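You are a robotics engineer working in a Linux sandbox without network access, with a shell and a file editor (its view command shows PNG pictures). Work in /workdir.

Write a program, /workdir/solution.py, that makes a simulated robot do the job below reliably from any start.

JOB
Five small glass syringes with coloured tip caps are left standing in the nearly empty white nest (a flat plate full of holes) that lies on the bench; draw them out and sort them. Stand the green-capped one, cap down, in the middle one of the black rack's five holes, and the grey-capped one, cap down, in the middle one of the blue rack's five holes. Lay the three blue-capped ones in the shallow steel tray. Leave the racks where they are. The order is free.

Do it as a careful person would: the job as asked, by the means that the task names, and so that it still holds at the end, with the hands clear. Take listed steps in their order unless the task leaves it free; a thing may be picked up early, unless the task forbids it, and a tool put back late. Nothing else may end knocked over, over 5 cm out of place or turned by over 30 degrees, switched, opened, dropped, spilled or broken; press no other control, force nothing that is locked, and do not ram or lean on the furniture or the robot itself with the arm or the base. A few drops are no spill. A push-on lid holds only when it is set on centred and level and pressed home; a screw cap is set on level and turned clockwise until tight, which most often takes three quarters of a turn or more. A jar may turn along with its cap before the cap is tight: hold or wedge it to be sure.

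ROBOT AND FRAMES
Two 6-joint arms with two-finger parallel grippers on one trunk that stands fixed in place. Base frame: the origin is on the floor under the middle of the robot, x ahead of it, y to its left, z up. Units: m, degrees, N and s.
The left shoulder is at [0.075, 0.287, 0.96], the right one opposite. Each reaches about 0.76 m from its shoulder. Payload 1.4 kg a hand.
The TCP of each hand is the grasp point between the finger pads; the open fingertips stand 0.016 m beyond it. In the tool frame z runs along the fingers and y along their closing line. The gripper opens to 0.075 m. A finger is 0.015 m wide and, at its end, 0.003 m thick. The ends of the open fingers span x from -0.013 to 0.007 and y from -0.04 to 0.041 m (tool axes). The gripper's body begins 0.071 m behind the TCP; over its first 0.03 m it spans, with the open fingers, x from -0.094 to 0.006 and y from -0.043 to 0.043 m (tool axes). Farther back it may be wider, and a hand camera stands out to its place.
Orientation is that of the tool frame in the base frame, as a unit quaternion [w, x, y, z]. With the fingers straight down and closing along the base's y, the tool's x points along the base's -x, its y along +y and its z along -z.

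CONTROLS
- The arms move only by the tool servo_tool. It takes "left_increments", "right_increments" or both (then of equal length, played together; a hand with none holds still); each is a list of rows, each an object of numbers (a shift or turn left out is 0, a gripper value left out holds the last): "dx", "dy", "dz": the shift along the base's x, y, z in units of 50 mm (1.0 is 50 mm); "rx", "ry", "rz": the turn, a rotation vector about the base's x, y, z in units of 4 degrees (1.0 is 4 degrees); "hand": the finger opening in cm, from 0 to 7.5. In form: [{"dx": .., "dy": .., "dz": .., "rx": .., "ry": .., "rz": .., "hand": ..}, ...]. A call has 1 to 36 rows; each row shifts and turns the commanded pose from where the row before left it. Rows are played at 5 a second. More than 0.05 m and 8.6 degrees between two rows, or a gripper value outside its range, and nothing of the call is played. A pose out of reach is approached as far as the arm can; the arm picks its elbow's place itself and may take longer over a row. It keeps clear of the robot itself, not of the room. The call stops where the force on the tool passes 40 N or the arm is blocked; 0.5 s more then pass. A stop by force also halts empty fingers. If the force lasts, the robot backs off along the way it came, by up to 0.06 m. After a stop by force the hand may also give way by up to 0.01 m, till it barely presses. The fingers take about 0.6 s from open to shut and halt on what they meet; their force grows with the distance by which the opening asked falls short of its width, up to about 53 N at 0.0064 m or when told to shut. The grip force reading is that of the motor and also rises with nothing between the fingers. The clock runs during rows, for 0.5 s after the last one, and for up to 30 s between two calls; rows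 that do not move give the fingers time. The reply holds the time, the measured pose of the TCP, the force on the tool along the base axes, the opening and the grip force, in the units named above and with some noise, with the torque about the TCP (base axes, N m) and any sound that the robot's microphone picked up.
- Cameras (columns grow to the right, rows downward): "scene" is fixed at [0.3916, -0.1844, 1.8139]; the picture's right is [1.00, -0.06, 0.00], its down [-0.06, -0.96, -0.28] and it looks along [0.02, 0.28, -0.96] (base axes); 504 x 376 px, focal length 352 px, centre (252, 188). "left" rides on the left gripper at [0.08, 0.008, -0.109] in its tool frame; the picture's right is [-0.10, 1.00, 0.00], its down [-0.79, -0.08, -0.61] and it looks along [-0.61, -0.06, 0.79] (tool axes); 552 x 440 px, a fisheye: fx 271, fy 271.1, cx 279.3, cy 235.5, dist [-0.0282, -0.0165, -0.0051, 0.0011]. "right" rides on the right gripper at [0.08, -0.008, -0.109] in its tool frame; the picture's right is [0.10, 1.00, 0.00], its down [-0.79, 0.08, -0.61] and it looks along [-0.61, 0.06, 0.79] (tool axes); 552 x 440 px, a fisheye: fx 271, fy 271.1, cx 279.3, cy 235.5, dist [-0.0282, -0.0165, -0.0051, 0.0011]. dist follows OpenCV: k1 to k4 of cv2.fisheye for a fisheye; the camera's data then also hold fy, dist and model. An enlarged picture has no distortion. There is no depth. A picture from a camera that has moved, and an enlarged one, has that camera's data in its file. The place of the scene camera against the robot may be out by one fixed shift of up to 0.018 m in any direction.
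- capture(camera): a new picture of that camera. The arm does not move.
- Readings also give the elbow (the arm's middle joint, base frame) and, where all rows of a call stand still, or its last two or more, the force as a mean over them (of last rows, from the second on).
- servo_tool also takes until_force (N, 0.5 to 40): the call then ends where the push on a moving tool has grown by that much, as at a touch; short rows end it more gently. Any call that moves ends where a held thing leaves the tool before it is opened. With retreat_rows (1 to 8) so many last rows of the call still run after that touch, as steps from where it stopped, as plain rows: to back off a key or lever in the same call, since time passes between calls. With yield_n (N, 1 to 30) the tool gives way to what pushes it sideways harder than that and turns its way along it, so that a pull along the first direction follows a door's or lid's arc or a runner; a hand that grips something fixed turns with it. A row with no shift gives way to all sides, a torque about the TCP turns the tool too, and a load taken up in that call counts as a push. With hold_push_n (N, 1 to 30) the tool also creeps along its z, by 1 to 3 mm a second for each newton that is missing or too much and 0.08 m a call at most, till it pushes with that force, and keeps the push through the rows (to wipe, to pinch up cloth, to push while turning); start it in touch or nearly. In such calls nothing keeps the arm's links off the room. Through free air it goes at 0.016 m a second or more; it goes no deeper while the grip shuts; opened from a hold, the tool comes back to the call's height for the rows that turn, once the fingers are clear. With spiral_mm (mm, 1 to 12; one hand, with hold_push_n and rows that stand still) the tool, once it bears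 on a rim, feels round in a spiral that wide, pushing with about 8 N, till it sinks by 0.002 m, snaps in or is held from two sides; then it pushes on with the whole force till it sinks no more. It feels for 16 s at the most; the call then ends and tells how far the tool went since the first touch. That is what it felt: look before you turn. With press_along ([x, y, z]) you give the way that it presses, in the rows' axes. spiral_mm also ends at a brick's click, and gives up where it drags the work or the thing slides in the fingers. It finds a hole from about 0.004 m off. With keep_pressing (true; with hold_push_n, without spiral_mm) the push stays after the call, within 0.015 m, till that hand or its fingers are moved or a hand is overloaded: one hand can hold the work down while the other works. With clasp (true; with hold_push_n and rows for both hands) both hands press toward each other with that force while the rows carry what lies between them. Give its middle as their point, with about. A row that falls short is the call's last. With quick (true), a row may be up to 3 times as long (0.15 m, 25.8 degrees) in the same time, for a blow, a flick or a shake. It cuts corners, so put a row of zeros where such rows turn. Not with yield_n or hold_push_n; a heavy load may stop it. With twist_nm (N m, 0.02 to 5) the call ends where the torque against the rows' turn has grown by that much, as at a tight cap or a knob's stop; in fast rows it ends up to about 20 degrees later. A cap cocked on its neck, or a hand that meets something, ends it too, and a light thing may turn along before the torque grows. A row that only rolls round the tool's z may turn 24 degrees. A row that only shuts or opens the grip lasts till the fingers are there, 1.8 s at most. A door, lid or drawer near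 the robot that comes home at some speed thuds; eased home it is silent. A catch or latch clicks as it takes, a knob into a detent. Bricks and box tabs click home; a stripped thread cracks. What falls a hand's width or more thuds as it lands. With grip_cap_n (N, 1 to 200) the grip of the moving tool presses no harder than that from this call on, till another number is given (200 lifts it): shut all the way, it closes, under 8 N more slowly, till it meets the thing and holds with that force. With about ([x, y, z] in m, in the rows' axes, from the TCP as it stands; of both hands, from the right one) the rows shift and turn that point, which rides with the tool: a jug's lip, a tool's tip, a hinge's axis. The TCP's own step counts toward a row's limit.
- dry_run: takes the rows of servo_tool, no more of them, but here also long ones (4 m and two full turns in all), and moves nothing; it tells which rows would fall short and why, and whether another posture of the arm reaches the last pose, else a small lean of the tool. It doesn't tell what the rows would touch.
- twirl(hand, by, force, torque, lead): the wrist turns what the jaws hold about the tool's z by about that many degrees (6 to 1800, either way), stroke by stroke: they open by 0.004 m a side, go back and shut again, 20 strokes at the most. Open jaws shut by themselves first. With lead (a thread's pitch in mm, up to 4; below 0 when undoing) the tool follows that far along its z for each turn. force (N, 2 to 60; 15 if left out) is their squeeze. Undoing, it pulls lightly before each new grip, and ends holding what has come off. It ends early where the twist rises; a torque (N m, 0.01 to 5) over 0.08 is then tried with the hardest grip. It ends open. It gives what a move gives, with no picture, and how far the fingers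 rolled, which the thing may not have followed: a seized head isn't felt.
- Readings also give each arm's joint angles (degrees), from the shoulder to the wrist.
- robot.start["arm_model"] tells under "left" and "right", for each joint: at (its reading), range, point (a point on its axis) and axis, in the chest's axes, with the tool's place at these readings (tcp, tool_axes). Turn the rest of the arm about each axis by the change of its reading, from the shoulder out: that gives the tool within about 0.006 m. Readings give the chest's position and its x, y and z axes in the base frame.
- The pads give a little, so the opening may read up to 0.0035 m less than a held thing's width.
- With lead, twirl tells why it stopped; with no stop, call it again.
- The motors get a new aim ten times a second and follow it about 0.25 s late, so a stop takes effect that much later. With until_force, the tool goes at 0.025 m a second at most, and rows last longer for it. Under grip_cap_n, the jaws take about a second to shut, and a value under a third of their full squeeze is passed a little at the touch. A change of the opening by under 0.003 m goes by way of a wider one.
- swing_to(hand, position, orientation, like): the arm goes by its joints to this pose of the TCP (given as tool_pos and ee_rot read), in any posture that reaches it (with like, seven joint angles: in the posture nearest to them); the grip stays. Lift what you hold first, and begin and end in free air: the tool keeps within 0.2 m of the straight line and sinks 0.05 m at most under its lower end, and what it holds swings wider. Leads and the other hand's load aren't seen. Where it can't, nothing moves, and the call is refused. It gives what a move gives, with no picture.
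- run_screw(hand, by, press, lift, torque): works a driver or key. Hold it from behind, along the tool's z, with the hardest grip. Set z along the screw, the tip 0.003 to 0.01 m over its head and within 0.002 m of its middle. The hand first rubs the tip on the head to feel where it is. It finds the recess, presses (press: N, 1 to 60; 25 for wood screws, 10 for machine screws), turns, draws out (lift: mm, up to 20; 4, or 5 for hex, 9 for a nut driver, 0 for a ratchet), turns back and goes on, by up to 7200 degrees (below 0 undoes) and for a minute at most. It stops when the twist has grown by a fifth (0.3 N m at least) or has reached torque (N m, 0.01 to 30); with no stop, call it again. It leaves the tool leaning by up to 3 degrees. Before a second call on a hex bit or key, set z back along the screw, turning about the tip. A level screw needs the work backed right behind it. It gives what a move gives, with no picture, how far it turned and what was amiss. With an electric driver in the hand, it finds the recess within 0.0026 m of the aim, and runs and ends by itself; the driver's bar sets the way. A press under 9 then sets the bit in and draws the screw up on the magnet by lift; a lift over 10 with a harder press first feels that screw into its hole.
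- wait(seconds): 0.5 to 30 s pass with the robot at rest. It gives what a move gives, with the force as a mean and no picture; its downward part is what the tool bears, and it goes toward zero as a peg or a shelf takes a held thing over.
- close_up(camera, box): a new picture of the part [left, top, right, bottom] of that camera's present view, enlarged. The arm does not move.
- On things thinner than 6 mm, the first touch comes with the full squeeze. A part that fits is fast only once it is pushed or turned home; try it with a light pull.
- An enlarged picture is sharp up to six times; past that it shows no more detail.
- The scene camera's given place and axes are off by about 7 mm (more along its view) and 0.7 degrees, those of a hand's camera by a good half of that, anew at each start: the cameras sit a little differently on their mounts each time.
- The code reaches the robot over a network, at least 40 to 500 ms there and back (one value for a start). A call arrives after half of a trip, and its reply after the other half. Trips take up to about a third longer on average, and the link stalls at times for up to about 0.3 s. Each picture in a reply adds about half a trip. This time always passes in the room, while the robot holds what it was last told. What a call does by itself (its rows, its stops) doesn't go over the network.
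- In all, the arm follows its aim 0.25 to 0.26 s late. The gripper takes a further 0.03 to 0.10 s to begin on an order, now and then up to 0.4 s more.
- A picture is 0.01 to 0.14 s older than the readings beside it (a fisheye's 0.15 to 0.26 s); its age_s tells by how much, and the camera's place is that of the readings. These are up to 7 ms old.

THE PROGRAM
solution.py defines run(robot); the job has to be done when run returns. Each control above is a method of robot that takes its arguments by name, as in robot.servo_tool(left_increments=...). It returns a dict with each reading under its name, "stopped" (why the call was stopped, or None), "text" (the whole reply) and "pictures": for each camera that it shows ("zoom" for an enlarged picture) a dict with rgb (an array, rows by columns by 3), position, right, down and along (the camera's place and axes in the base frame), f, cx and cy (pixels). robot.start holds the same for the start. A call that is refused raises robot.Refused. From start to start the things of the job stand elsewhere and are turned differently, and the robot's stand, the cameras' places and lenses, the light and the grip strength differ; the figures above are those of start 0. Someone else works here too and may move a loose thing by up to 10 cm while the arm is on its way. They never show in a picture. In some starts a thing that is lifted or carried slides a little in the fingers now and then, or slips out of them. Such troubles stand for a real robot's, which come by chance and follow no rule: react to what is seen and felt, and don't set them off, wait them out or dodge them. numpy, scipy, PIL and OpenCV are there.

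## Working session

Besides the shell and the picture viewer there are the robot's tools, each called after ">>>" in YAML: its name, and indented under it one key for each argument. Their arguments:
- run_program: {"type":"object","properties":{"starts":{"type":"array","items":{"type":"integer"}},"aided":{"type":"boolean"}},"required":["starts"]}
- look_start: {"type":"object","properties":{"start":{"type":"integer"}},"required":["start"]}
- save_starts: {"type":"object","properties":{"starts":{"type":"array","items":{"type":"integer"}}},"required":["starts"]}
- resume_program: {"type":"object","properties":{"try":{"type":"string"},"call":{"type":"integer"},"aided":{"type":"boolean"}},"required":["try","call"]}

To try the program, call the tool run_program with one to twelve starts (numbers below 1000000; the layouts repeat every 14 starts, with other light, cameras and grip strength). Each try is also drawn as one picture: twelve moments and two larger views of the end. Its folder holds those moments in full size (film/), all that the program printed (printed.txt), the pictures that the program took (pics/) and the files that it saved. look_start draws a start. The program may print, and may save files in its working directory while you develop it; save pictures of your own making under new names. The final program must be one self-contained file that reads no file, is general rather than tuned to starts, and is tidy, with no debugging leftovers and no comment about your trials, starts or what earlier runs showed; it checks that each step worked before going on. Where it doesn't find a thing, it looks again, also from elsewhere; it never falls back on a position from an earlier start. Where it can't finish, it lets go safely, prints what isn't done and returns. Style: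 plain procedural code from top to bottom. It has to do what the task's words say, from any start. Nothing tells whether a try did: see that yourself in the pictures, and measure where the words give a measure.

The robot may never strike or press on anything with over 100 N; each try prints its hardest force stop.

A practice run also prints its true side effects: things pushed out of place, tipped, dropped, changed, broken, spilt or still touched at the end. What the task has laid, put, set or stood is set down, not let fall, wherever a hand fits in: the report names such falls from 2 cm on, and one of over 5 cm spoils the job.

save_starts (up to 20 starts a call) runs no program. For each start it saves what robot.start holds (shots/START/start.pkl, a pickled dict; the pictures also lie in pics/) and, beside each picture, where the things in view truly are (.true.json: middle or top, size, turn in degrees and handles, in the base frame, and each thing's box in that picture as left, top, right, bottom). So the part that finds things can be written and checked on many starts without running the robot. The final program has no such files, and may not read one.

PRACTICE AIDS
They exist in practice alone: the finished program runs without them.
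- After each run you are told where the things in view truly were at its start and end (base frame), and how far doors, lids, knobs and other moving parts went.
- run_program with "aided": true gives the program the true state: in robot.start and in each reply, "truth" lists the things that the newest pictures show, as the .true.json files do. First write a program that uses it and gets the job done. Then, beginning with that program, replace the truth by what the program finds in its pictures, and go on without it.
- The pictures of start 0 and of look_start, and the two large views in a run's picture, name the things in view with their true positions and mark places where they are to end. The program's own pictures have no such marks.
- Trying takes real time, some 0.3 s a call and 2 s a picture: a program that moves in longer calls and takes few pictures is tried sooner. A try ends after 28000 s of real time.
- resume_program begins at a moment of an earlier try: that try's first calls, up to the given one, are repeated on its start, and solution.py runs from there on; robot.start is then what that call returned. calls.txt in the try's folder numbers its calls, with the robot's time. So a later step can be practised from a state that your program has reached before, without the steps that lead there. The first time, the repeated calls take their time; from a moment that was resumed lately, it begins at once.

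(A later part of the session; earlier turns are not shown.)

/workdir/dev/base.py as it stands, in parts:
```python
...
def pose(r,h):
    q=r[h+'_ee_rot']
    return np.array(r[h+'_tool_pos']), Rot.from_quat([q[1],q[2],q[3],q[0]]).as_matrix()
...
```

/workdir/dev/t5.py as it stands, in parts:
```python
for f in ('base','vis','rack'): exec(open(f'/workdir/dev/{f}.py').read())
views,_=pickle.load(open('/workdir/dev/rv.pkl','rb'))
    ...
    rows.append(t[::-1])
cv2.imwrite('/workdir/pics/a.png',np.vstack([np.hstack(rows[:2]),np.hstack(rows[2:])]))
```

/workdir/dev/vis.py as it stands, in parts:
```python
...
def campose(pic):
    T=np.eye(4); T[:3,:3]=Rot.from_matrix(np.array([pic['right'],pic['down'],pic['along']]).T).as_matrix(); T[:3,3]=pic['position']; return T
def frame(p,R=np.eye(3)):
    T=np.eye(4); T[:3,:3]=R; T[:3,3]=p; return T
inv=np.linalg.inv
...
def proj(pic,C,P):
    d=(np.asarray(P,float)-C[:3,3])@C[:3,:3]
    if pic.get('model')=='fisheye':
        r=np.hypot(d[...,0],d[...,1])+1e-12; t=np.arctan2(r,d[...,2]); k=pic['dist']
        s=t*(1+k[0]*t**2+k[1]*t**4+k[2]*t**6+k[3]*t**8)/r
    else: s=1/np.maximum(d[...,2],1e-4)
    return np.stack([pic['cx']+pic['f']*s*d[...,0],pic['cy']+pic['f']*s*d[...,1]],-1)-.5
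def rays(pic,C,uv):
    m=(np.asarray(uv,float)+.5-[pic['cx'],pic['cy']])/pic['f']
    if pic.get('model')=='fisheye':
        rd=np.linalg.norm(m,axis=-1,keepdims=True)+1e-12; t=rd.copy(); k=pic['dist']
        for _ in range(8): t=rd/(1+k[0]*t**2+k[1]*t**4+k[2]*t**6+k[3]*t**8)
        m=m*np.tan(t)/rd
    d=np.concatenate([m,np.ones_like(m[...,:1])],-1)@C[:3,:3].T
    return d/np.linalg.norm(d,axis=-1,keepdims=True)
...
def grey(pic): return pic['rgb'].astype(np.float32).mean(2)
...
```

>>> run_program:
  starts: [4,7,8,10,11,13]
  aided: true

```text
start 4: the program ran to its end; ended at 47 s after 41 calls; force stops 0; side effects: none; picture: runs/011_start4/film.png
truly, at the start (base frame, m): green capped syringe middle [0.425, -0.128, 0.832], turned -90.0 degrees; black sample rack hole 3 top [0.377, -0.383, 0.805], turned 101.0 degrees; grey capped syringe middle [0.475, -0.111, 0.832], turned -90.0 degrees; blue sample rack hole 3 top [0.472, -0.308, 0.805], turned -84.0 degrees; blue capped syringe middle [0.425, -0.024, 0.832], turned -90.0 degrees; steel tray middle [0.5, 0.278, 0.809], turned 20.0 degrees; blue capped syringe middle [0.455, -0.007, 0.832], turned -90.0 degrees; blue capped syringe middle [0.485, -0.024, 0.832], turned -90.0 degrees; black sample rack middle [0.377, -0.383, 0.817], turned 101.0 degrees; blue sample rack middle [0.472, -0.308, 0.817], turned -84.0 degrees; empty syringe nest middle [0.45, -0.05, 0.808], turned -90.0 degrees; green pot lid middle [0.625, -0.38, 0.879], turned -90.0 degrees; quality sample pot middle [0.625, -0.38, 0.841], turned -90.0 degrees; batch record pad middle [0.36, 0.65, 0.804], turned -87.0 degrees; green start button middle [0.58, 0.568, 0.86], slid to -0.0 (shut 0.0, open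 0.004); pre-inked stamp middle [0.485, 0.62, 0.833], turned -84.0 degrees
truly, at the end (base frame, m): green capped syringe middle [0.425, -0.128, 0.832], turned -90.0 degrees; black sample rack hole 3 top [0.377, -0.383, 0.805], turned 101.0 degrees; grey capped syringe middle [0.475, -0.111, 0.832], turned -90.0 degrees; blue sample rack hole 3 top [0.472, -0.308, 0.805], turned -84.0 degrees; blue capped syringe middle [0.425, -0.024, 0.832], turned -90.0 degrees; steel tray middle [0.5, 0.278, 0.809], turned 20.0 degrees; blue capped syringe middle [0.455, -0.007, 0.832], turned -90.0 degrees; blue capped syringe middle [0.485, -0.024, 0.832], turned -90.0 degrees; black sample rack middle [0.377, -0.383, 0.817], turned 101.0 degrees; batch record pad middle [0.36, 0.65, 0.804], turned -87.0 degrees; blue sample rack middle [0.472, -0.308, 0.817], turned -84.0 degrees; pre-inked stamp middle [0.485, 0.62, 0.833], turned -84.0 degrees; green start button middle [0.58, 0.568, 0.86], slid to -0.0 (shut 0.0, open 0.004); green pot lid middle [0.625, -0.38, 0.879], turned -90.0 degrees; quality sample pot middle [0.625, -0.38, 0.841], turned -90.0 degrees; red pot lid middle [0.65, -0.5, 0.879], turned -90.0 degrees
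truly, parts that move: green start button slides from 0 (shut) to 4 (open) mm: -0 at the start, -0 to -0 on the way, -0 at the end; row lifter switch turns from -45 (shut) to 45 (open) degrees: 45 at the start, 45 to 45 on the way, 45 at the end; red emergency stop button slides from 0 (shut) to 7 (open) mm: 0 at the start, 0 to 0 on the way, 0 at the end; check scale tare button slides from 0 (shut) to 2 (open) mm: -0 at the start, -0 to -0 on the way, -0 at the end; nest stops switch turns from -45 (shut) to 45 (open) degrees: -45 at the start, -45 to -45 on the way, -45 at the end; leak tester lid turns from 0 (shut) to 105 (open) degrees: -0 at the start, -0 to -0 on the way, -0 at the end
layout 4 ['green capped syringe', 'black sample rack hole 3', 'grey capped syringe', 'blue sample rack hole 3', 'blue capped syringe', 'steel tray', 'blue capped syringe', 'blue capped syringe', 'black sample rack', 'batch record pad', 'row lifter switch', 'blue sample rack', 'pre-inked stamp', 'red emergency stop button', 'green start button', 'check scale tare button']

start 7: the program ran to its end; ended at 45 s after 39 calls; force stops 0; side effects: none; picture: runs/011_start7/film.png
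truly, at the start (base frame, m): green capped syringe middle [0.525, -0.128, 0.832], turned -90.0 degrees; black sample rack hole 3 top [0.463, -0.318, 0.805], turned -125.0 degrees; grey capped syringe middle [0.575, -0.111, 0.832], turned -90.0 degrees; blue sample rack hole 3 top [0.578, -0.288, 0.805], turned 104.0 degrees; blue capped syringe middle [0.525, -0.024, 0.832], turned -90.0 degrees; steel tray middle [0.541, 0.199, 0.809], turned 23.0 degrees; blue capped syringe middle [0.555, -0.007, 0.832], turned -90.0 degrees; blue capped syringe middle [0.585, -0.024, 0.832], turned -90.0 degrees; black sample rack middle [0.463, -0.318, 0.817], turned -125.0 degrees; blue sample rack middle [0.578, -0.288, 0.817], turned 104.0 degrees; empty syringe nest middle [0.55, -0.05, 0.808], turned -90.0 degrees
truly, at the end (base frame, m): green capped syringe middle [0.525, -0.128, 0.832], turned -90.0 degrees; black sample rack hole 3 top [0.463, -0.318, 0.805], turned -125.0 degrees; grey capped syringe middle [0.575, -0.111, 0.832], turned -90.0 degrees; blue sample rack hole 3 top [0.578, -0.288, 0.805], turned 104.0 degrees; blue capped syringe middle [0.525, -0.024, 0.832], turned -90.0 degrees; steel tray middle [0.541, 0.199, 0.809], turned 23.0 degrees; blue capped syringe middle [0.555, -0.007, 0.832], turned -90.0 degrees; blue capped syringe middle [0.585, -0.024, 0.832], turned -90.0 degrees; black sample rack middle [0.463, -0.318, 0.817], turned -125.0 degrees; blue sample rack middle [0.578, -0.288, 0.817], turned 104.0 degrees; red emergency stop button middle [0.557, -0.745, 0.907], slid to 0.0 (shut 0.0, open 0.007)
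truly, parts that move: row lifter switch turns from -45 (shut) to 45 (open) degrees: 45 at the start, 45 to 45 on the way, 45 at the end; red emergency stop button slides from 0 (shut) to 7 (open) mm: 0 at the start, 0 to 0 on the way, 0 at the end; green start button slides from 0 (shut) to 4 (open) mm: -0 at the start, -0 to -0 on the way, -0 at the end
layout 7 ['green capped syringe', 'black sample rack hole 3', 'grey capped syringe', 'blue sample rack hole 3', 'blue capped syringe', 'steel tray', 'blue capped syringe', 'blue capped syringe', 'black sample rack', 'batch record pad', 'row lifter switch', 'blue sample rack', 'pre-inked stamp', 'red emergency stop button']

start 8: the program ran to its end; ended at 38 s after 38 calls; force stops 0; side effects: none; picture: runs/011_start8/film.png
truly, at the start (base frame, m): green capped syringe middle [0.425, -0.128, 0.832], turned -90.0 degrees; black sample rack hole 3 top [0.367, -0.361, 0.805], turned 178.0 degrees; grey capped syringe middle [0.475, -0.111, 0.832], turned -90.0 degrees; blue sample rack hole 3 top [0.397, -0.26, 0.805], turned 144.0 degrees; blue capped syringe middle [0.425, -0.024, 0.832], turned -90.0 degrees; steel tray middle [0.421, 0.153, 0.809], turned -159.0 degrees; blue capped syringe middle [0.455, -0.007, 0.832], turned -90.0 degrees; blue capped syringe middle [0.485, -0.024, 0.832], turned -90.0 degrees; blue sample rack middle [0.397, -0.26, 0.817], turned 144.0 degrees; black sample rack middle [0.367, -0.361, 0.817], turned 178.0 degrees; empty syringe nest middle [0.45, -0.05, 0.808], turned -90.0 degrees; green pot lid middle [0.625, -0.38, 0.879], turned -90.0 degrees; quality sample pot middle [0.625, -0.38, 0.841], turned -90.0 degrees
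truly, at the end (base frame, m): green capped syringe middle [0.425, -0.128, 0.832], turned -90.0 degrees; black sample rack hole 3 top [0.367, -0.361, 0.805], turned 178.0 degrees; grey capped syringe middle [0.475, -0.111, 0.832], turned -90.0 degrees; blue sample rack hole 3 top [0.397, -0.26, 0.805], turned 144.0 degrees; blue capped syringe middle [0.425, -0.024, 0.832], turned -90.0 degrees; steel tray middle [0.421, 0.153, 0.809], turned -159.0 degrees; blue capped syringe middle [0.455, -0.007, 0.832], turned -90.0 degrees; blue capped syringe middle [0.485, -0.024, 0.832], turned -90.0 degrees; black sample rack middle [0.367, -0.361, 0.817], turned 178.0 degrees; blue sample rack middle [0.397, -0.26, 0.817], turned 144.0 degrees; row lifter switch middle [0.362, -0.745, 0.888], turned to 45.0 degrees (shut -45.0, open 45.0); red emergency stop button middle [0.457, -0.745, 0.907], slid to 0.0 (shut 0.0, open 0.007); nest stops switch middle [0.362, -0.835, 0.888], turned to -45.0 degrees (shut -45.0, open 45.0); green pot lid middle [0.625, -0.38, 0.879], turned -90.0 degrees; quality sample pot middle [0.625, -0.38, 0.841], turned -90.0 degrees; red pot lid middle [0.65, -0.5, 0.879], turned -90.0 degrees
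truly, parts that move: green start button slides from 0 (shut) to 4 (open) mm: -0 at the start, -0 to -0 on the way, -0 at the end; row lifter switch turns from -45 (shut) to 45 (open) degrees: 45 at the start, 45 to 45 on the way, 45 at the end; red emergency stop button slides from 0 (shut) to 7 (open) mm: 0 at the start, 0 to 0 on the way, 0 at the end; nest stops switch turns from -45 (shut) to 45 (open) degrees: -45 at the start, -45 to -45 on the way, -45 at the end
layout 8 ['green capped syringe', 'black sample rack hole 3', 'grey capped syringe', 'blue sample rack hole 3', 'blue capped syringe', 'steel tray', 'blue capped syringe', 'blue capped syringe', 'black sample rack', 'batch record pad', 'blue sample rack', 'row lifter switch', 'pre-inked stamp', 'red emergency stop button', 'green start button', 'nest stops switch']

start 10: the program ran to its end; ended at 43 s after 41 calls; force stops 0; side effects: none; picture: runs/011_start10/film.png
truly, at the start (base frame, m): green capped syringe middle [0.575, -0.078, 0.832], turned -90.0 degrees; black sample rack hole 3 top [0.472, -0.291, 0.805], turned 144.0 degrees; grey capped syringe middle [0.625, -0.061, 0.832], turned -90.0 degrees; blue sample rack hole 3 top [0.658, -0.231, 0.805], turned -106.0 degrees; blue capped syringe middle [0.575, 0.026, 0.832], turned -90.0 degrees; steel tray middle [0.518, 0.271, 0.809], turned 82.0 degrees; blue capped syringe middle [0.605, 0.043, 0.832], turned -90.0 degrees; blue capped syringe middle [0.635, 0.026, 0.832], turned -90.0 degrees; black sample rack middle [0.472, -0.291, 0.817], turned 144.0 degrees; empty syringe nest middle [0.6, 0.0, 0.808], turned -90.0 degrees; blue sample rack middle [0.658, -0.231, 0.817], turned -106.0 degrees
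truly, at the end (base frame, m): green capped syringe middle [0.575, -0.078, 0.832], turned -90.0 degrees; black sample rack hole 3 top [0.472, -0.291, 0.805], turned 144.0 degrees; grey capped syringe middle [0.625, -0.061, 0.832], turned -90.0 degrees; blue sample rack hole 3 top [0.658, -0.231, 0.805], turned -106.0 degrees; blue capped syringe middle [0.575, 0.026, 0.832], turned -90.0 degrees; steel tray middle [0.518, 0.271, 0.809], turned 82.0 degrees; blue capped syringe middle [0.605, 0.043, 0.832], turned -90.0 degrees; blue capped syringe middle [0.635, 0.026, 0.832], turned -90.0 degrees; black sample rack middle [0.472, -0.291, 0.817], turned 144.0 degrees; batch record pad middle [0.51, 0.7, 0.804], turned -87.0 degrees
truly, parts that move: row lifter switch turns from -45 (shut) to 45 (open) degrees: 45 at the start, 45 to 45 on the way, 45 at the end; nest stops switch turns from -45 (shut) to 45 (open) degrees: -45 at the start, -45 to -45 on the way, -45 at the end; green start button slides from 0 (shut) to 4 (open) mm: -0 at the start, -0 to -0 on the way, -0 at the end
layout 10 ['green capped syringe', 'black sample rack hole 3', 'grey capped syringe', 'blue sample rack hole 3', 'blue capped syringe', 'steel tray', 'blue capped syringe', 'blue capped syringe', 'black sample rack', 'row lifter switch', 'batch record pad', 'nest stops switch']

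start 11: the program ran to its end; ended at 40 s after 40 calls; force stops 0; side effects: none; picture: runs/011_start11/film.png
truly, at the start (base frame, m): green capped syringe middle [0.525, -0.028, 0.832], turned -90.0 degrees; black sample rack hole 3 top [0.431, -0.186, 0.805], turned -86.0 degrees; grey capped syringe middle [0.575, -0.011, 0.832], turned -90.0 degrees; blue sample rack hole 3 top [0.631, -0.143, 0.805], turned -22.0 degrees; blue capped syringe middle [0.525, 0.076, 0.832], turned -90.0 degrees; steel tray middle [0.512, 0.26, 0.809], turned -89.0 degrees; blue capped syringe middle [0.555, 0.093, 0.832], turned -90.0 degrees; blue capped syringe middle [0.585, 0.076, 0.832], turned -90.0 degrees; black sample rack middle [0.431, -0.186, 0.817], turned -86.0 degrees; empty syringe nest middle [0.55, 0.05, 0.808], turned -90.0 degrees; blue sample rack middle [0.631, -0.143, 0.817], turned -22.0 degrees
truly, at the end (base frame, m): green capped syringe middle [0.525, -0.028, 0.832], turned -90.0 degrees; black sample rack hole 3 top [0.431, -0.186, 0.805], turned -86.0 degrees; grey capped syringe middle [0.575, -0.011, 0.832], turned -90.0 degrees; blue sample rack hole 3 top [0.631, -0.143, 0.805], turned -22.0 degrees; blue capped syringe middle [0.525, 0.076, 0.832], turned -90.0 degrees; steel tray middle [0.512, 0.26, 0.809], turned -89.0 degrees; blue capped syringe middle [0.555, 0.093, 0.832], turned -90.0 degrees; blue capped syringe middle [0.585, 0.076, 0.832], turned -90.0 degrees; row lifter switch middle [0.462, -0.645, 0.888], turned to 45.0 degrees (shut -45.0, open 45.0); nest stops switch middle [0.462, -0.735, 0.888], turned to -45.0 degrees (shut -45.0, open 45.0); black sample rack middle [0.431, -0.186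, 0.817], turned -86.0 degrees
truly, parts that move: row lifter switch turns from -45 (shut) to 45 (open) degrees: 45 at the start, 45 to 45 on the way, 45 at the end; nest stops switch turns from -45 (shut) to 45 (open) degrees: -45 at the start, -45 to -45 on the way, -45 at the end; red emergency stop button slides from 0 (shut) to 7 (open) mm: 0 at the start, 0 to 0 on the way, 0 at the end; blue reset button slides from 0 (shut) to 4 (open) mm: -0 at the start, -0 to -0 on the way, -0 at the end
layout 11 ['green capped syringe', 'black sample rack hole 3', 'grey capped syringe', 'blue sample rack hole 3', 'blue capped syringe', 'steel tray', 'blue capped syringe', 'blue capped syringe', 'row lifter switch', 'nest stops switch', 'black sample rack', 'red emergency stop button', 'batch record pad', 'blue reset button']

start 13: the program ran to its end; ended at 53 s after 40 calls; force stops 0; side effects: none; picture: runs/011_start13/film.png
truly, at the start (base frame, m): green capped syringe middle [0.475, -0.078, 0.832], turned -90.0 degrees; black sample rack hole 3 top [0.418, -0.34, 0.805], turned -174.0 degrees; grey capped syringe middle [0.525, -0.061, 0.832], turned -90.0 degrees; blue sample rack hole 3 top [0.45, -0.182, 0.805], turned -19.0 degrees; blue capped syringe middle [0.475, 0.026, 0.832], turned -90.0 degrees; steel tray middle [0.471, 0.282, 0.809], turned 41.0 degrees; blue capped syringe middle [0.505, 0.043, 0.832], turned -90.0 degrees; blue capped syringe middle [0.535, 0.026, 0.832], turned -90.0 degrees; blue sample rack middle [0.45, -0.182, 0.817], turned -19.0 degrees; black sample rack middle [0.418, -0.34, 0.817], turned -174.0 degrees; empty syringe nest middle [0.5, 0.0, 0.808], turned -90.0 degrees; green pot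 lid middle [0.675, -0.33, 0.879], turned -90.0 degrees
truly, at the end (base frame, m): green capped syringe middle [0.475, -0.078, 0.832], turned -90.0 degrees; black sample rack hole 3 top [0.418, -0.34, 0.805], turned -174.0 degrees; grey capped syringe middle [0.525, -0.061, 0.832], turned -90.0 degrees; blue sample rack hole 3 top [0.45, -0.182, 0.805], turned -19.0 degrees; blue capped syringe middle [0.475, 0.026, 0.832], turned -90.0 degrees; steel tray middle [0.471, 0.282, 0.809], turned 41.0 degrees; blue capped syringe middle [0.505, 0.043, 0.832], turned -90.0 degrees; blue capped syringe middle [0.535, 0.026, 0.832], turned -90.0 degrees; black sample rack middle [0.418, -0.34, 0.817], turned -174.0 degrees; row lifter switch middle [0.412, -0.695, 0.888], turned to 45.0 degrees (shut -45.0, open 45.0); batch record pad middle [0.41, 0.7, 0.804], turned -87.0 degrees; blue sample rack middle [0.45, -0.182, 0.817], turned -19.0 degrees; pre-inked stamp middle [0.535, 0.67, 0.833], turned -84.0 degrees
truly, parts that move: row lifter switch turns from -45 (shut) to 45 (open) degrees: 45 at the start, 45 to 45 on the way, 45 at the end; red emergency stop button slides from 0 (shut) to 7 (open) mm: 0 at the start, 0 to 0 on the way, 0 at the end; nest stops switch turns from -45 (shut) to 45 (open) degrees: -45 at the start, -45 to -45 on the way, -45 at the end; blue reset button slides from 0 (shut) to 4 (open) mm: -0 at the start, -0 to -0 on the way, -0 at the end; green start button slides from 0 (shut) to 4 (open) mm: -0 at the start, -0 to -0 on the way, -0 at the end
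layout 13 ['green capped syringe', 'black sample rack hole 3', 'grey capped syringe', 'blue sample rack hole 3', 'blue capped syringe', 'steel tray', 'blue capped syringe', 'blue capped syringe', 'black sample rack', 'row lifter switch', 'batch record pad', 'red emergency stop button', 'nest stops switch', 'blue sample rack', 'pre-inked stamp', 'blue reset button']
```

```bash
cd /workdir; cat > dev/ds.py <<'E'
import pickle,glob,numpy as np,cv2
for f in ('base','vis','rack','lay'): exec(open(f'/workdir/dev/{f}.py').read())
DS={int(d.split('start')[1].split('/')[0]):pickle.load(open(d,'rb'))['pics'] for d in sorted(glob.glob('/workdir/runs/01[01]_start*/log.pkl'))}
def get(k,tag,h=None): return [p for p in DS[k] if p['tag']==tag and (h is None or p.get('h')==h)][0]
def show(ims,cols,size=None,out='/workdir/pics/a.png',names=None):
    ims=[np.ascontiguousarray(i if i.ndim==3 else np.dstack([i]*3)).astype(np.uint8) for i in ims]
    if size: ims=[cv2.resize(i,None,fx=size/max(i.shape[:2]),fy=size/max(i.shape[:2]),interpolation=cv2.INTER_AREA if size<max(i.shape[:2]) else cv2.INTER_CUBIC) for i in ims]
    H=max(i.shape[0] for i in ims); W=max(i.shape[1] for i in ims); rows=-(-len(ims)//cols)
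    M=np.zeros((rows*H,cols*W,3),np.uint8)
    for n,i in enumerate(ims):
        if names: cv2.putText(i,str(names[n]),(3,14),0,.5,(255,255,0),1)
        M[n//cols*H:n//cols*H+i.shape[0],n%cols*W:n%cols*W+i.shape[1]]=i
    cv2.imwrite(out,M[...,::-1])
E
python - <<'E'
exec(open('/workdir/dev/ds.py').read())
show([get(k,'tips',h)['pic']['rgb'] for h in ('right','left') for k in DS],5,360,names=[(k,h) for h in ('right','left') for k in DS])
E
```

```text
(no output)
```

View /workdir/pics/a.png

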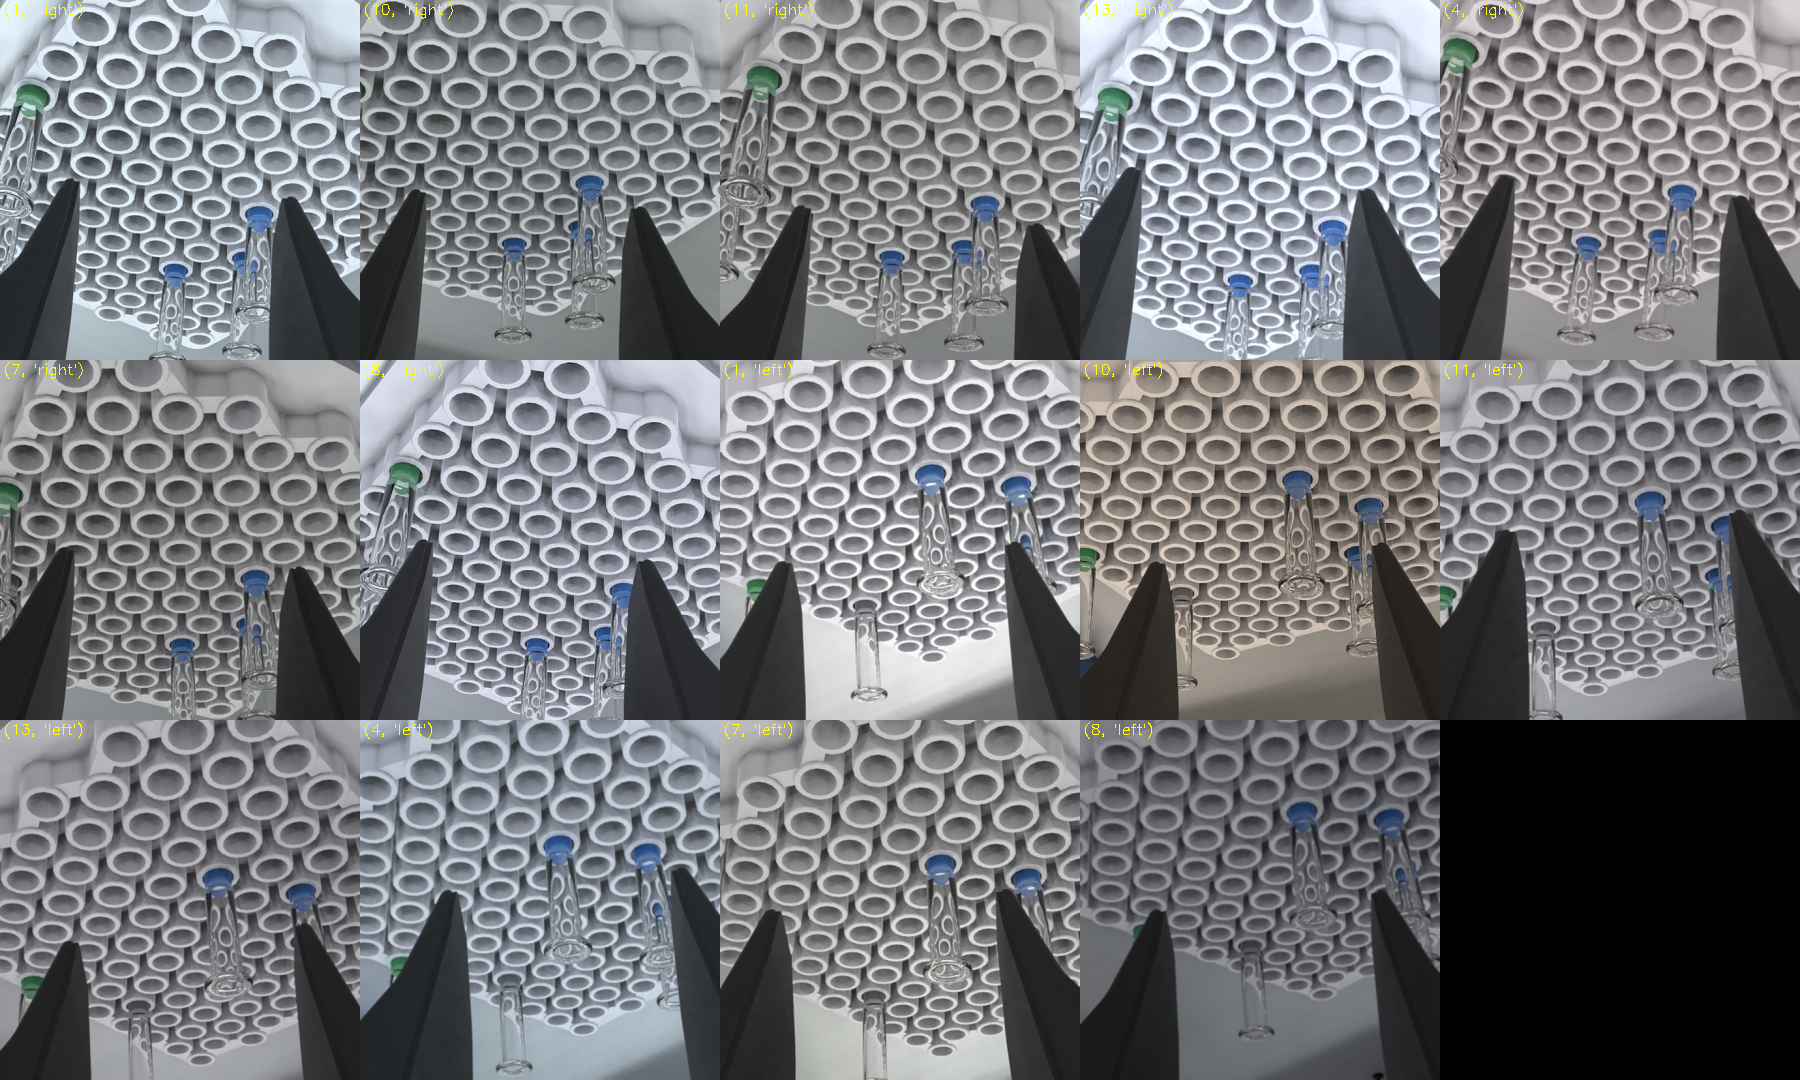

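```bash
cd /workdir; python - <<'E'
exec(open('/workdir/dev/ds.py').read())
tags=['scene black sample rack','scene blue sample rack','scene steel tray']
show([get(k,t)['pic']['rgb'] for t in tags for k in DS],7,270,names=[k for t in tags for k in DS])
tags=['black sample rack z','blue sample rack z','tray z']
show([get(k,t)['pic']['rgb'] for t in tags for k in DS],7,285,names=[k for t in tags for k in DS],out='/workdir/pics/b.png')
E
```

```text
(no output)
```

View /workdir/pics/a.png

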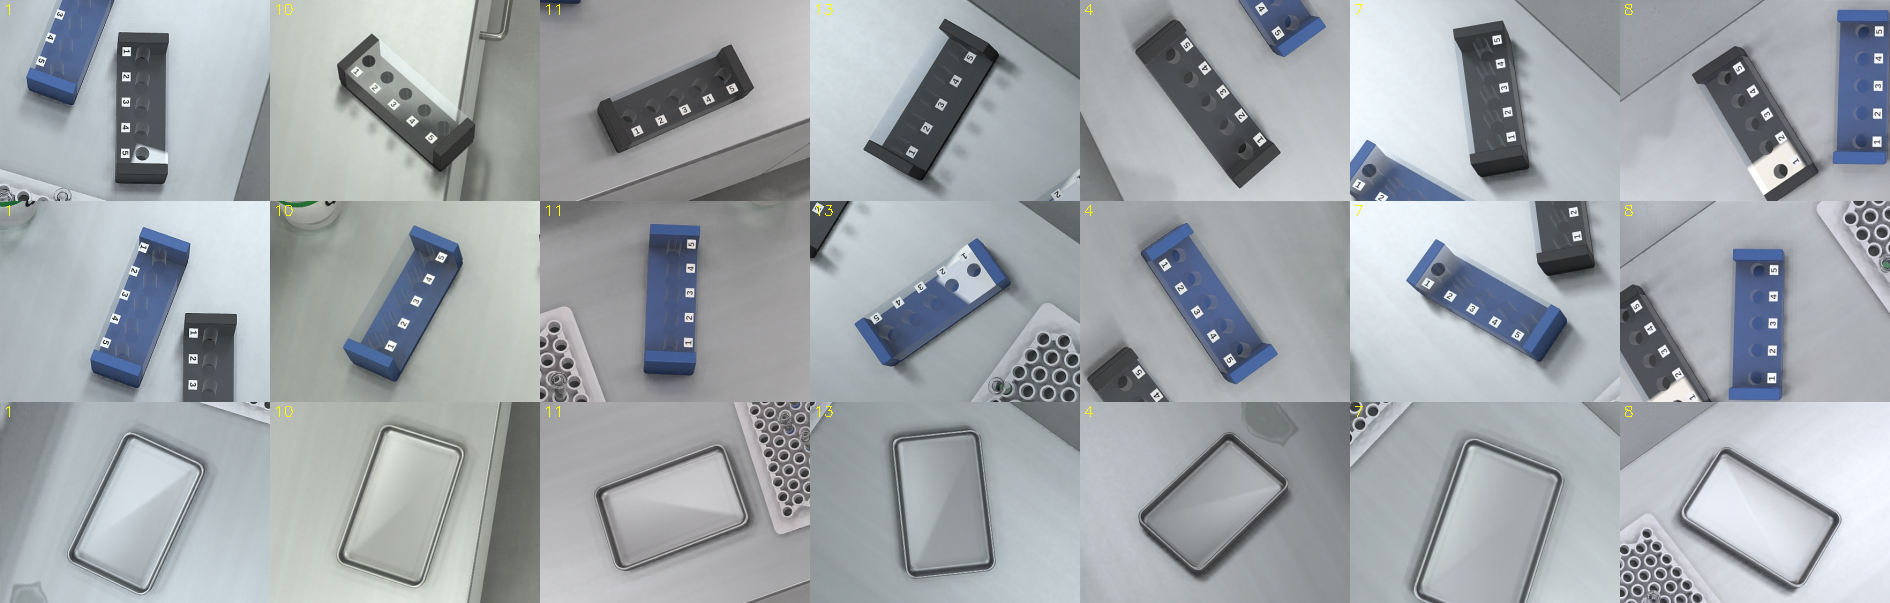

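View /workdir/pics/b.png

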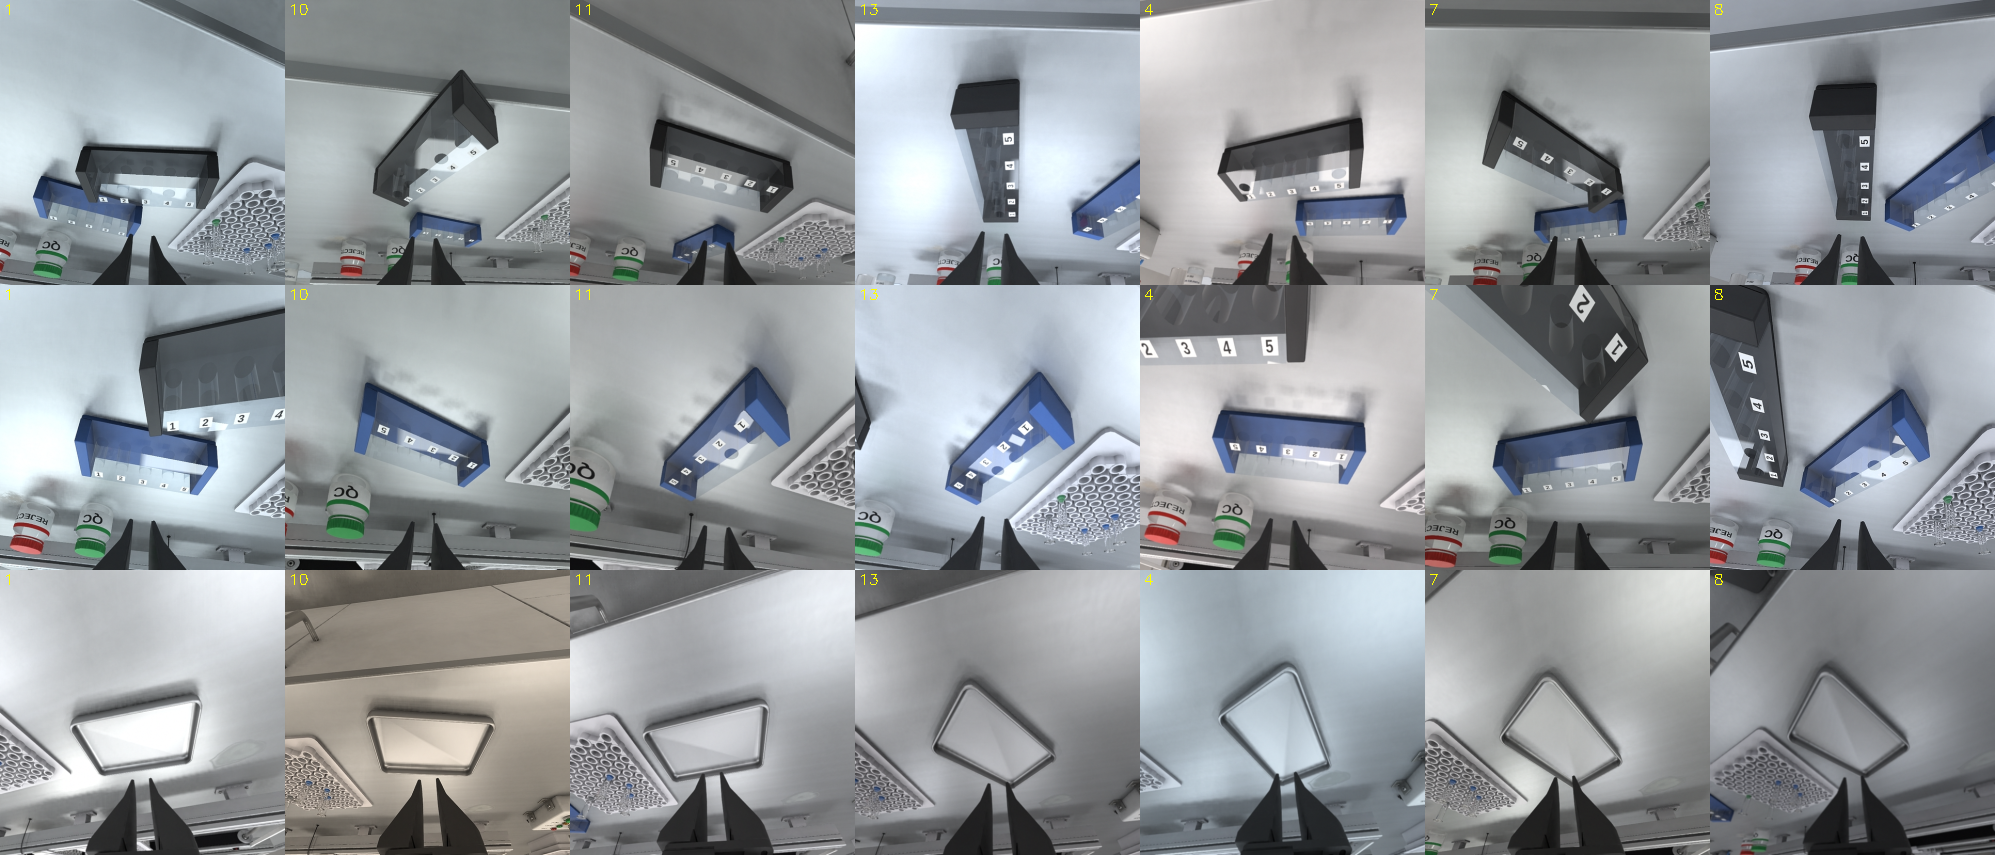

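```bash
cd /workdir; python - <<'E'
exec(open('/workdir/dev/ds.py').read())
P=pickle.load(open('runs/008_start0/log.pkl','rb'))['pics']
for i,p in enumerate(P): print(i,p['box'],round(p['pic']['f']),p['r']['right_width'],'Ct' in p, end=' | ')
show([P[i]['pic']['rgb'] for i in (7,8,9,10,11,12,15,21)],4,480,names=(7,8,9,10,11,12,15,21))
E
```

```text
0 None 271 0.0751 True | 1 None 271 0.0751 True | 2 None 271 0.0751 True | 3 None 271 0.0751 True | 4 [160, 80, 400, 320] 495 0.0262 True | 5 [160, 80, 400, 320] 495 0.0262 True | 6 [160, 80, 400, 320] 495 0.0262 True | 7 [160, 80, 400, 320] 495 0.0262 True | 8 [220, 130, 340, 250] 1154 0.0262 False | 9 [160, 80, 400, 320] 495 0.0149 True | 10 [220, 130, 340, 250] 1154 0.0149 False | 11 [160, 80, 400, 320] 495 0.0149 True | 12 [220, 130, 340, 250] 1154 0.0149 False | 13 [160, 80, 400, 320] 495 0.0149 True | 14 [220, 130, 340, 250] 1154 0.0149 False | 15 [230, 110, 322, 202] 1430 0.0149 False | 16 None 271 0.0149 False | 17 [160, 20, 400, 260] 406 0.0149 False | 18 None 271 0.0149 False | 19 [160, 20, 400, 260] 406 0.0149 False | 20 None 271 0.0148 False | 21 [180, 60, 380, 260] 583 0.0148 False | 22 None 271 0.0148 False | 23 [160, 20, 400, 260] 406 0.0148 False | 24 None 271 0.0148 False | 25 [160, 20, 400, 260] 406 0.0148 False | 26 None 271 0.0148 False | 27 [180, 60, 380, 260] 583 0.0148 False | 
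```

View /workdir/pics/a.png

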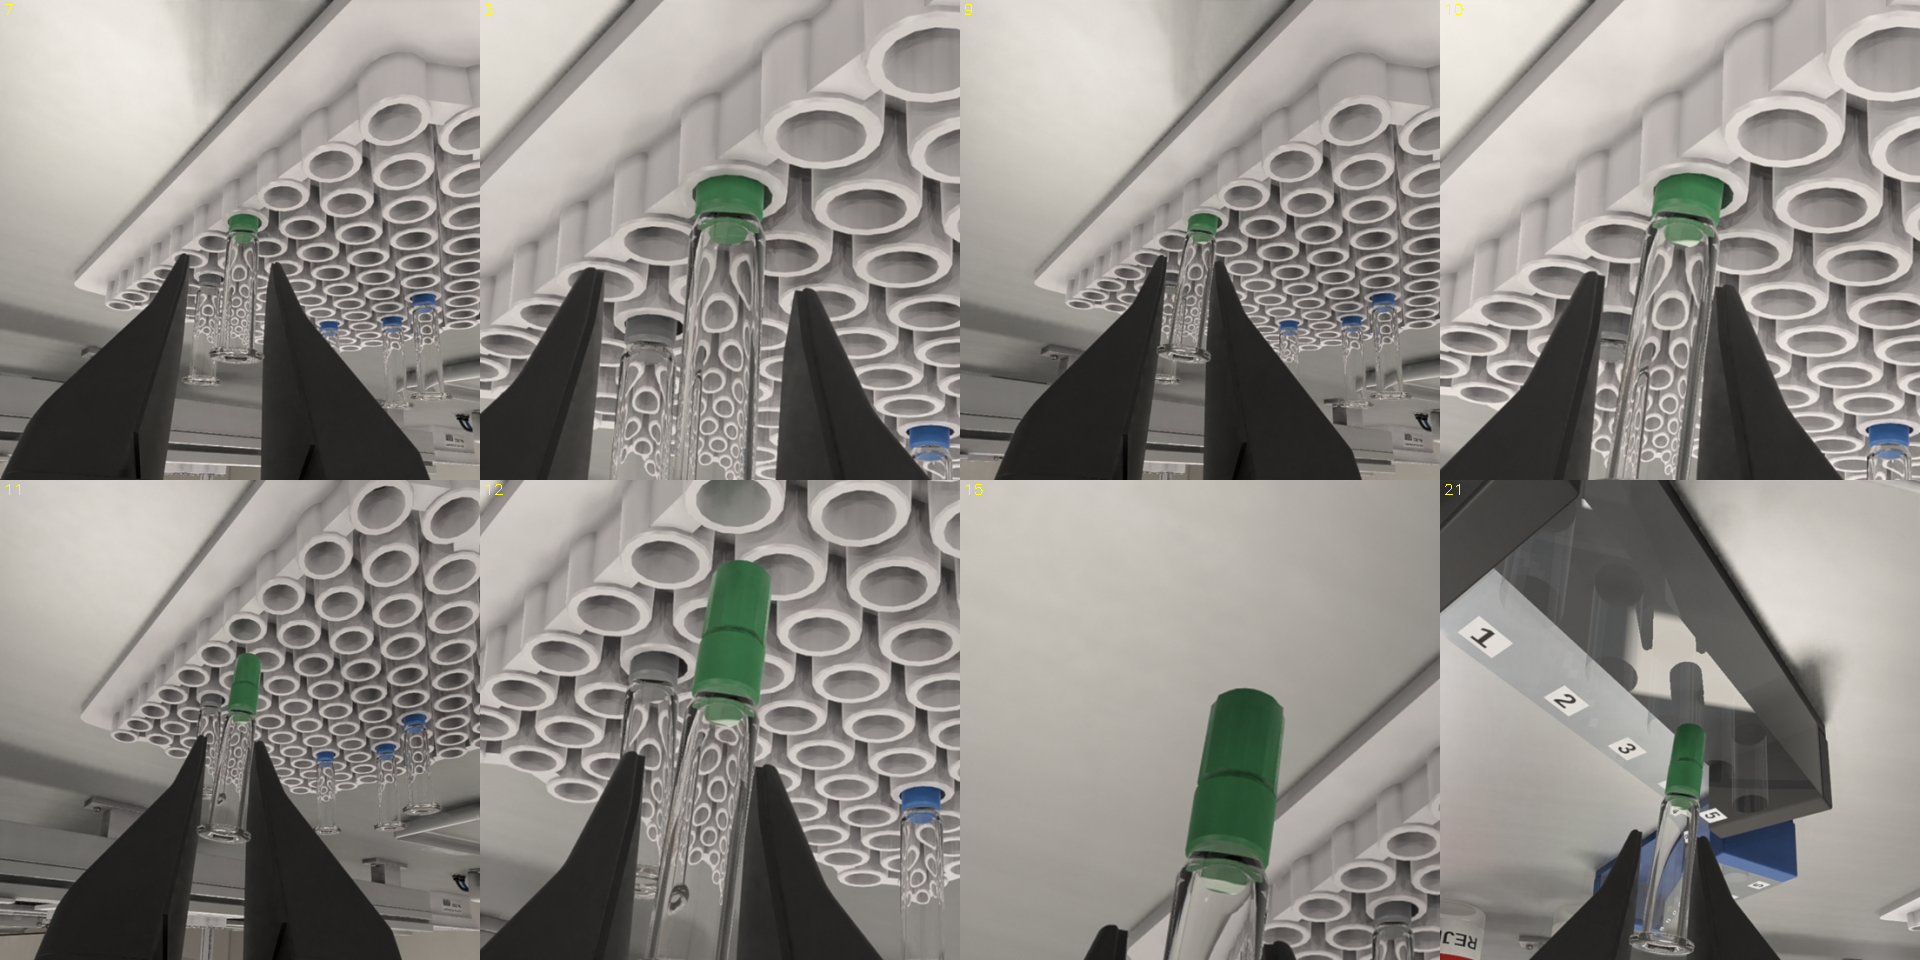

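```bash
cd /workdir; cat > dev/t6.py <<'E'
exec(open('/workdir/dev/ds.py').read())
def tips(pic,M,w,APEX=(.003,.0012,.0145)):
    img=cv2.GaussianBlur(grey(pic),(0,0),.7); mm=pic['f']*.001/.145; out=[]; masks=[]
    for s in (-1,1):
        apex=proj(pic,M,[APEX[0],s*(w/2+APEX[1]),APEX[2]]); body=proj(pic,M,[.003,s*(w/2+.004),-.015])
        up=(apex-body)/np.linalg.norm(apex-body); u,v=np.int32(body); k=int(6*mm)
        level=np.percentile(img[max(v-k,0):v+k,max(u-k,0):u+k],25)
        u,v=np.int32(apex); k=int(10*mm); bright=np.percentile(img[max(v-k,0):v+k,max(u-k,0):u+k],70)
        dark=(img<level+.3*(bright-level)).astype(np.uint8)
        dark=cv2.morphologyEx(dark,cv2.MORPH_OPEN,cv2.getStructuringElement(cv2.MORPH_ELLIPSE,(int(1.6*mm)|1,)*2))
        n,lab,st,_=cv2.connectedComponentsWithStats(dark,connectivity=4)
        u,v=np.int32(body); k=int(6*mm); win=lab[max(v-k,0):v+k,max(u-k,0):u+k]; l=np.bincount(win[win>0]).argmax()
        pts=np.argwhere(lab==l)[:,::-1]; pts=pts[np.linalg.norm(pts-apex,axis=1)<12*mm]
        d=pts@up; end=pts[d>d.max()-mm].mean(0)
        out.append(end); masks.append(lab==l)
    return np.array(out),masks
if __name__=='__main__':
  ims=[]
  for h in ('right','left'):
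    for k in DS:
        o=[]
        for tag in ('tips','Az'):
            p=get(k,tag,h); pic=p['pic']; M=inv(frame(*pose(p['r'],h)))@campose(pic); w=p['r'][h+'_width']
            uv,masks=tips(pic,M,w); d=rays(pic,M,uv); e=M[:3,3]
            t=(w+.0024)/(d[1,1]-d[0,1]); Q=e+d*t
            o.append(np.r_[Q.mean(0)*1000,(Q[1]-Q[0])@[.84,0,.54]/w*57.3].round(1))
            if tag=='Az':
                im=pic['rgb'].copy()
                for u in uv: cv2.circle(im,tuple(np.int32(u)),2,(255,0,0),-1)
                ims.append(im[230:440])
        print(h,k,(M[:3,3]*1000).round(1),*o)
  show(ims,3)
E
python dev/t6.py
```

```text
right 1 [  79.    -7.3 -109. ] [ 1.7  0.1 20.9  0.2] [ 0.3  0.5 22.5  0.1]
right 10 [  79.8   -6.5 -109.7] [ 1.5 -2.3 18.5  0.2] [ 1.2 -1.2 18.3  0.5]
right 11 [  80.2   -7.3 -110. ] [ 4.2  3.5 10.2  0.3] [3.5 3.7 9.7 0.3]
right 13 [  78.4   -7.8 -109.3] [ 9.1 -2.5 12.8 -0.7] [ 6.6 -2.5 13.5 -0.6]
right 4 [  79.8   -8.8 -109.6] [ 8.8 -0.3 12.4 -0.6] [ 7.2 -1.3 13.1 -0.3]
right 7 [  79.9   -6.6 -109.4] [ 6.8  0.4 11.8 -0.2] [ 5.3  1.3 13.2  0.1]
right 8 [  78.9   -7.7 -109.5] [ 3.1 -1.1 18.8 -0.5] [ 1.6 -1.1 19.6 -0.5]
left 1 [  80.2    8.7 -109.2] [ 7.2  0.5 14.3  0. ] [ 5.5  2.1 14.5  0.1]
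left 10 [  81.2    7.3 -109. ] [ 4.5  2.  17.5  0.2] [ 3.3  1.8 19.3  0.1]
left 11 [  81.3    8.3 -107.7] [12.8  1.8 18.3  0.2] [11.2  3.3 20.7  0.2]
left 13 [  80.7    7.7 -109.2] [ 4.9  2.1 11.1 -0.3] [ 3.4  2.4 11.6 -0.3]
left 4 [  80.9    7.6 -107.7] [10.4  5.1 22.   0.3] [10.   5.6 20.   0.8]
left 7 [  80.8    7.5 -108.4] [ 9.5 -1.1 15.4  0.5] [ 9.   0.7 22.2 -3.8]
left 8 [  80.4    8.3 -108.8] [ 5.3  3.  20.5  0.3] [ 4.9  3.3 20.5  0.2]
```

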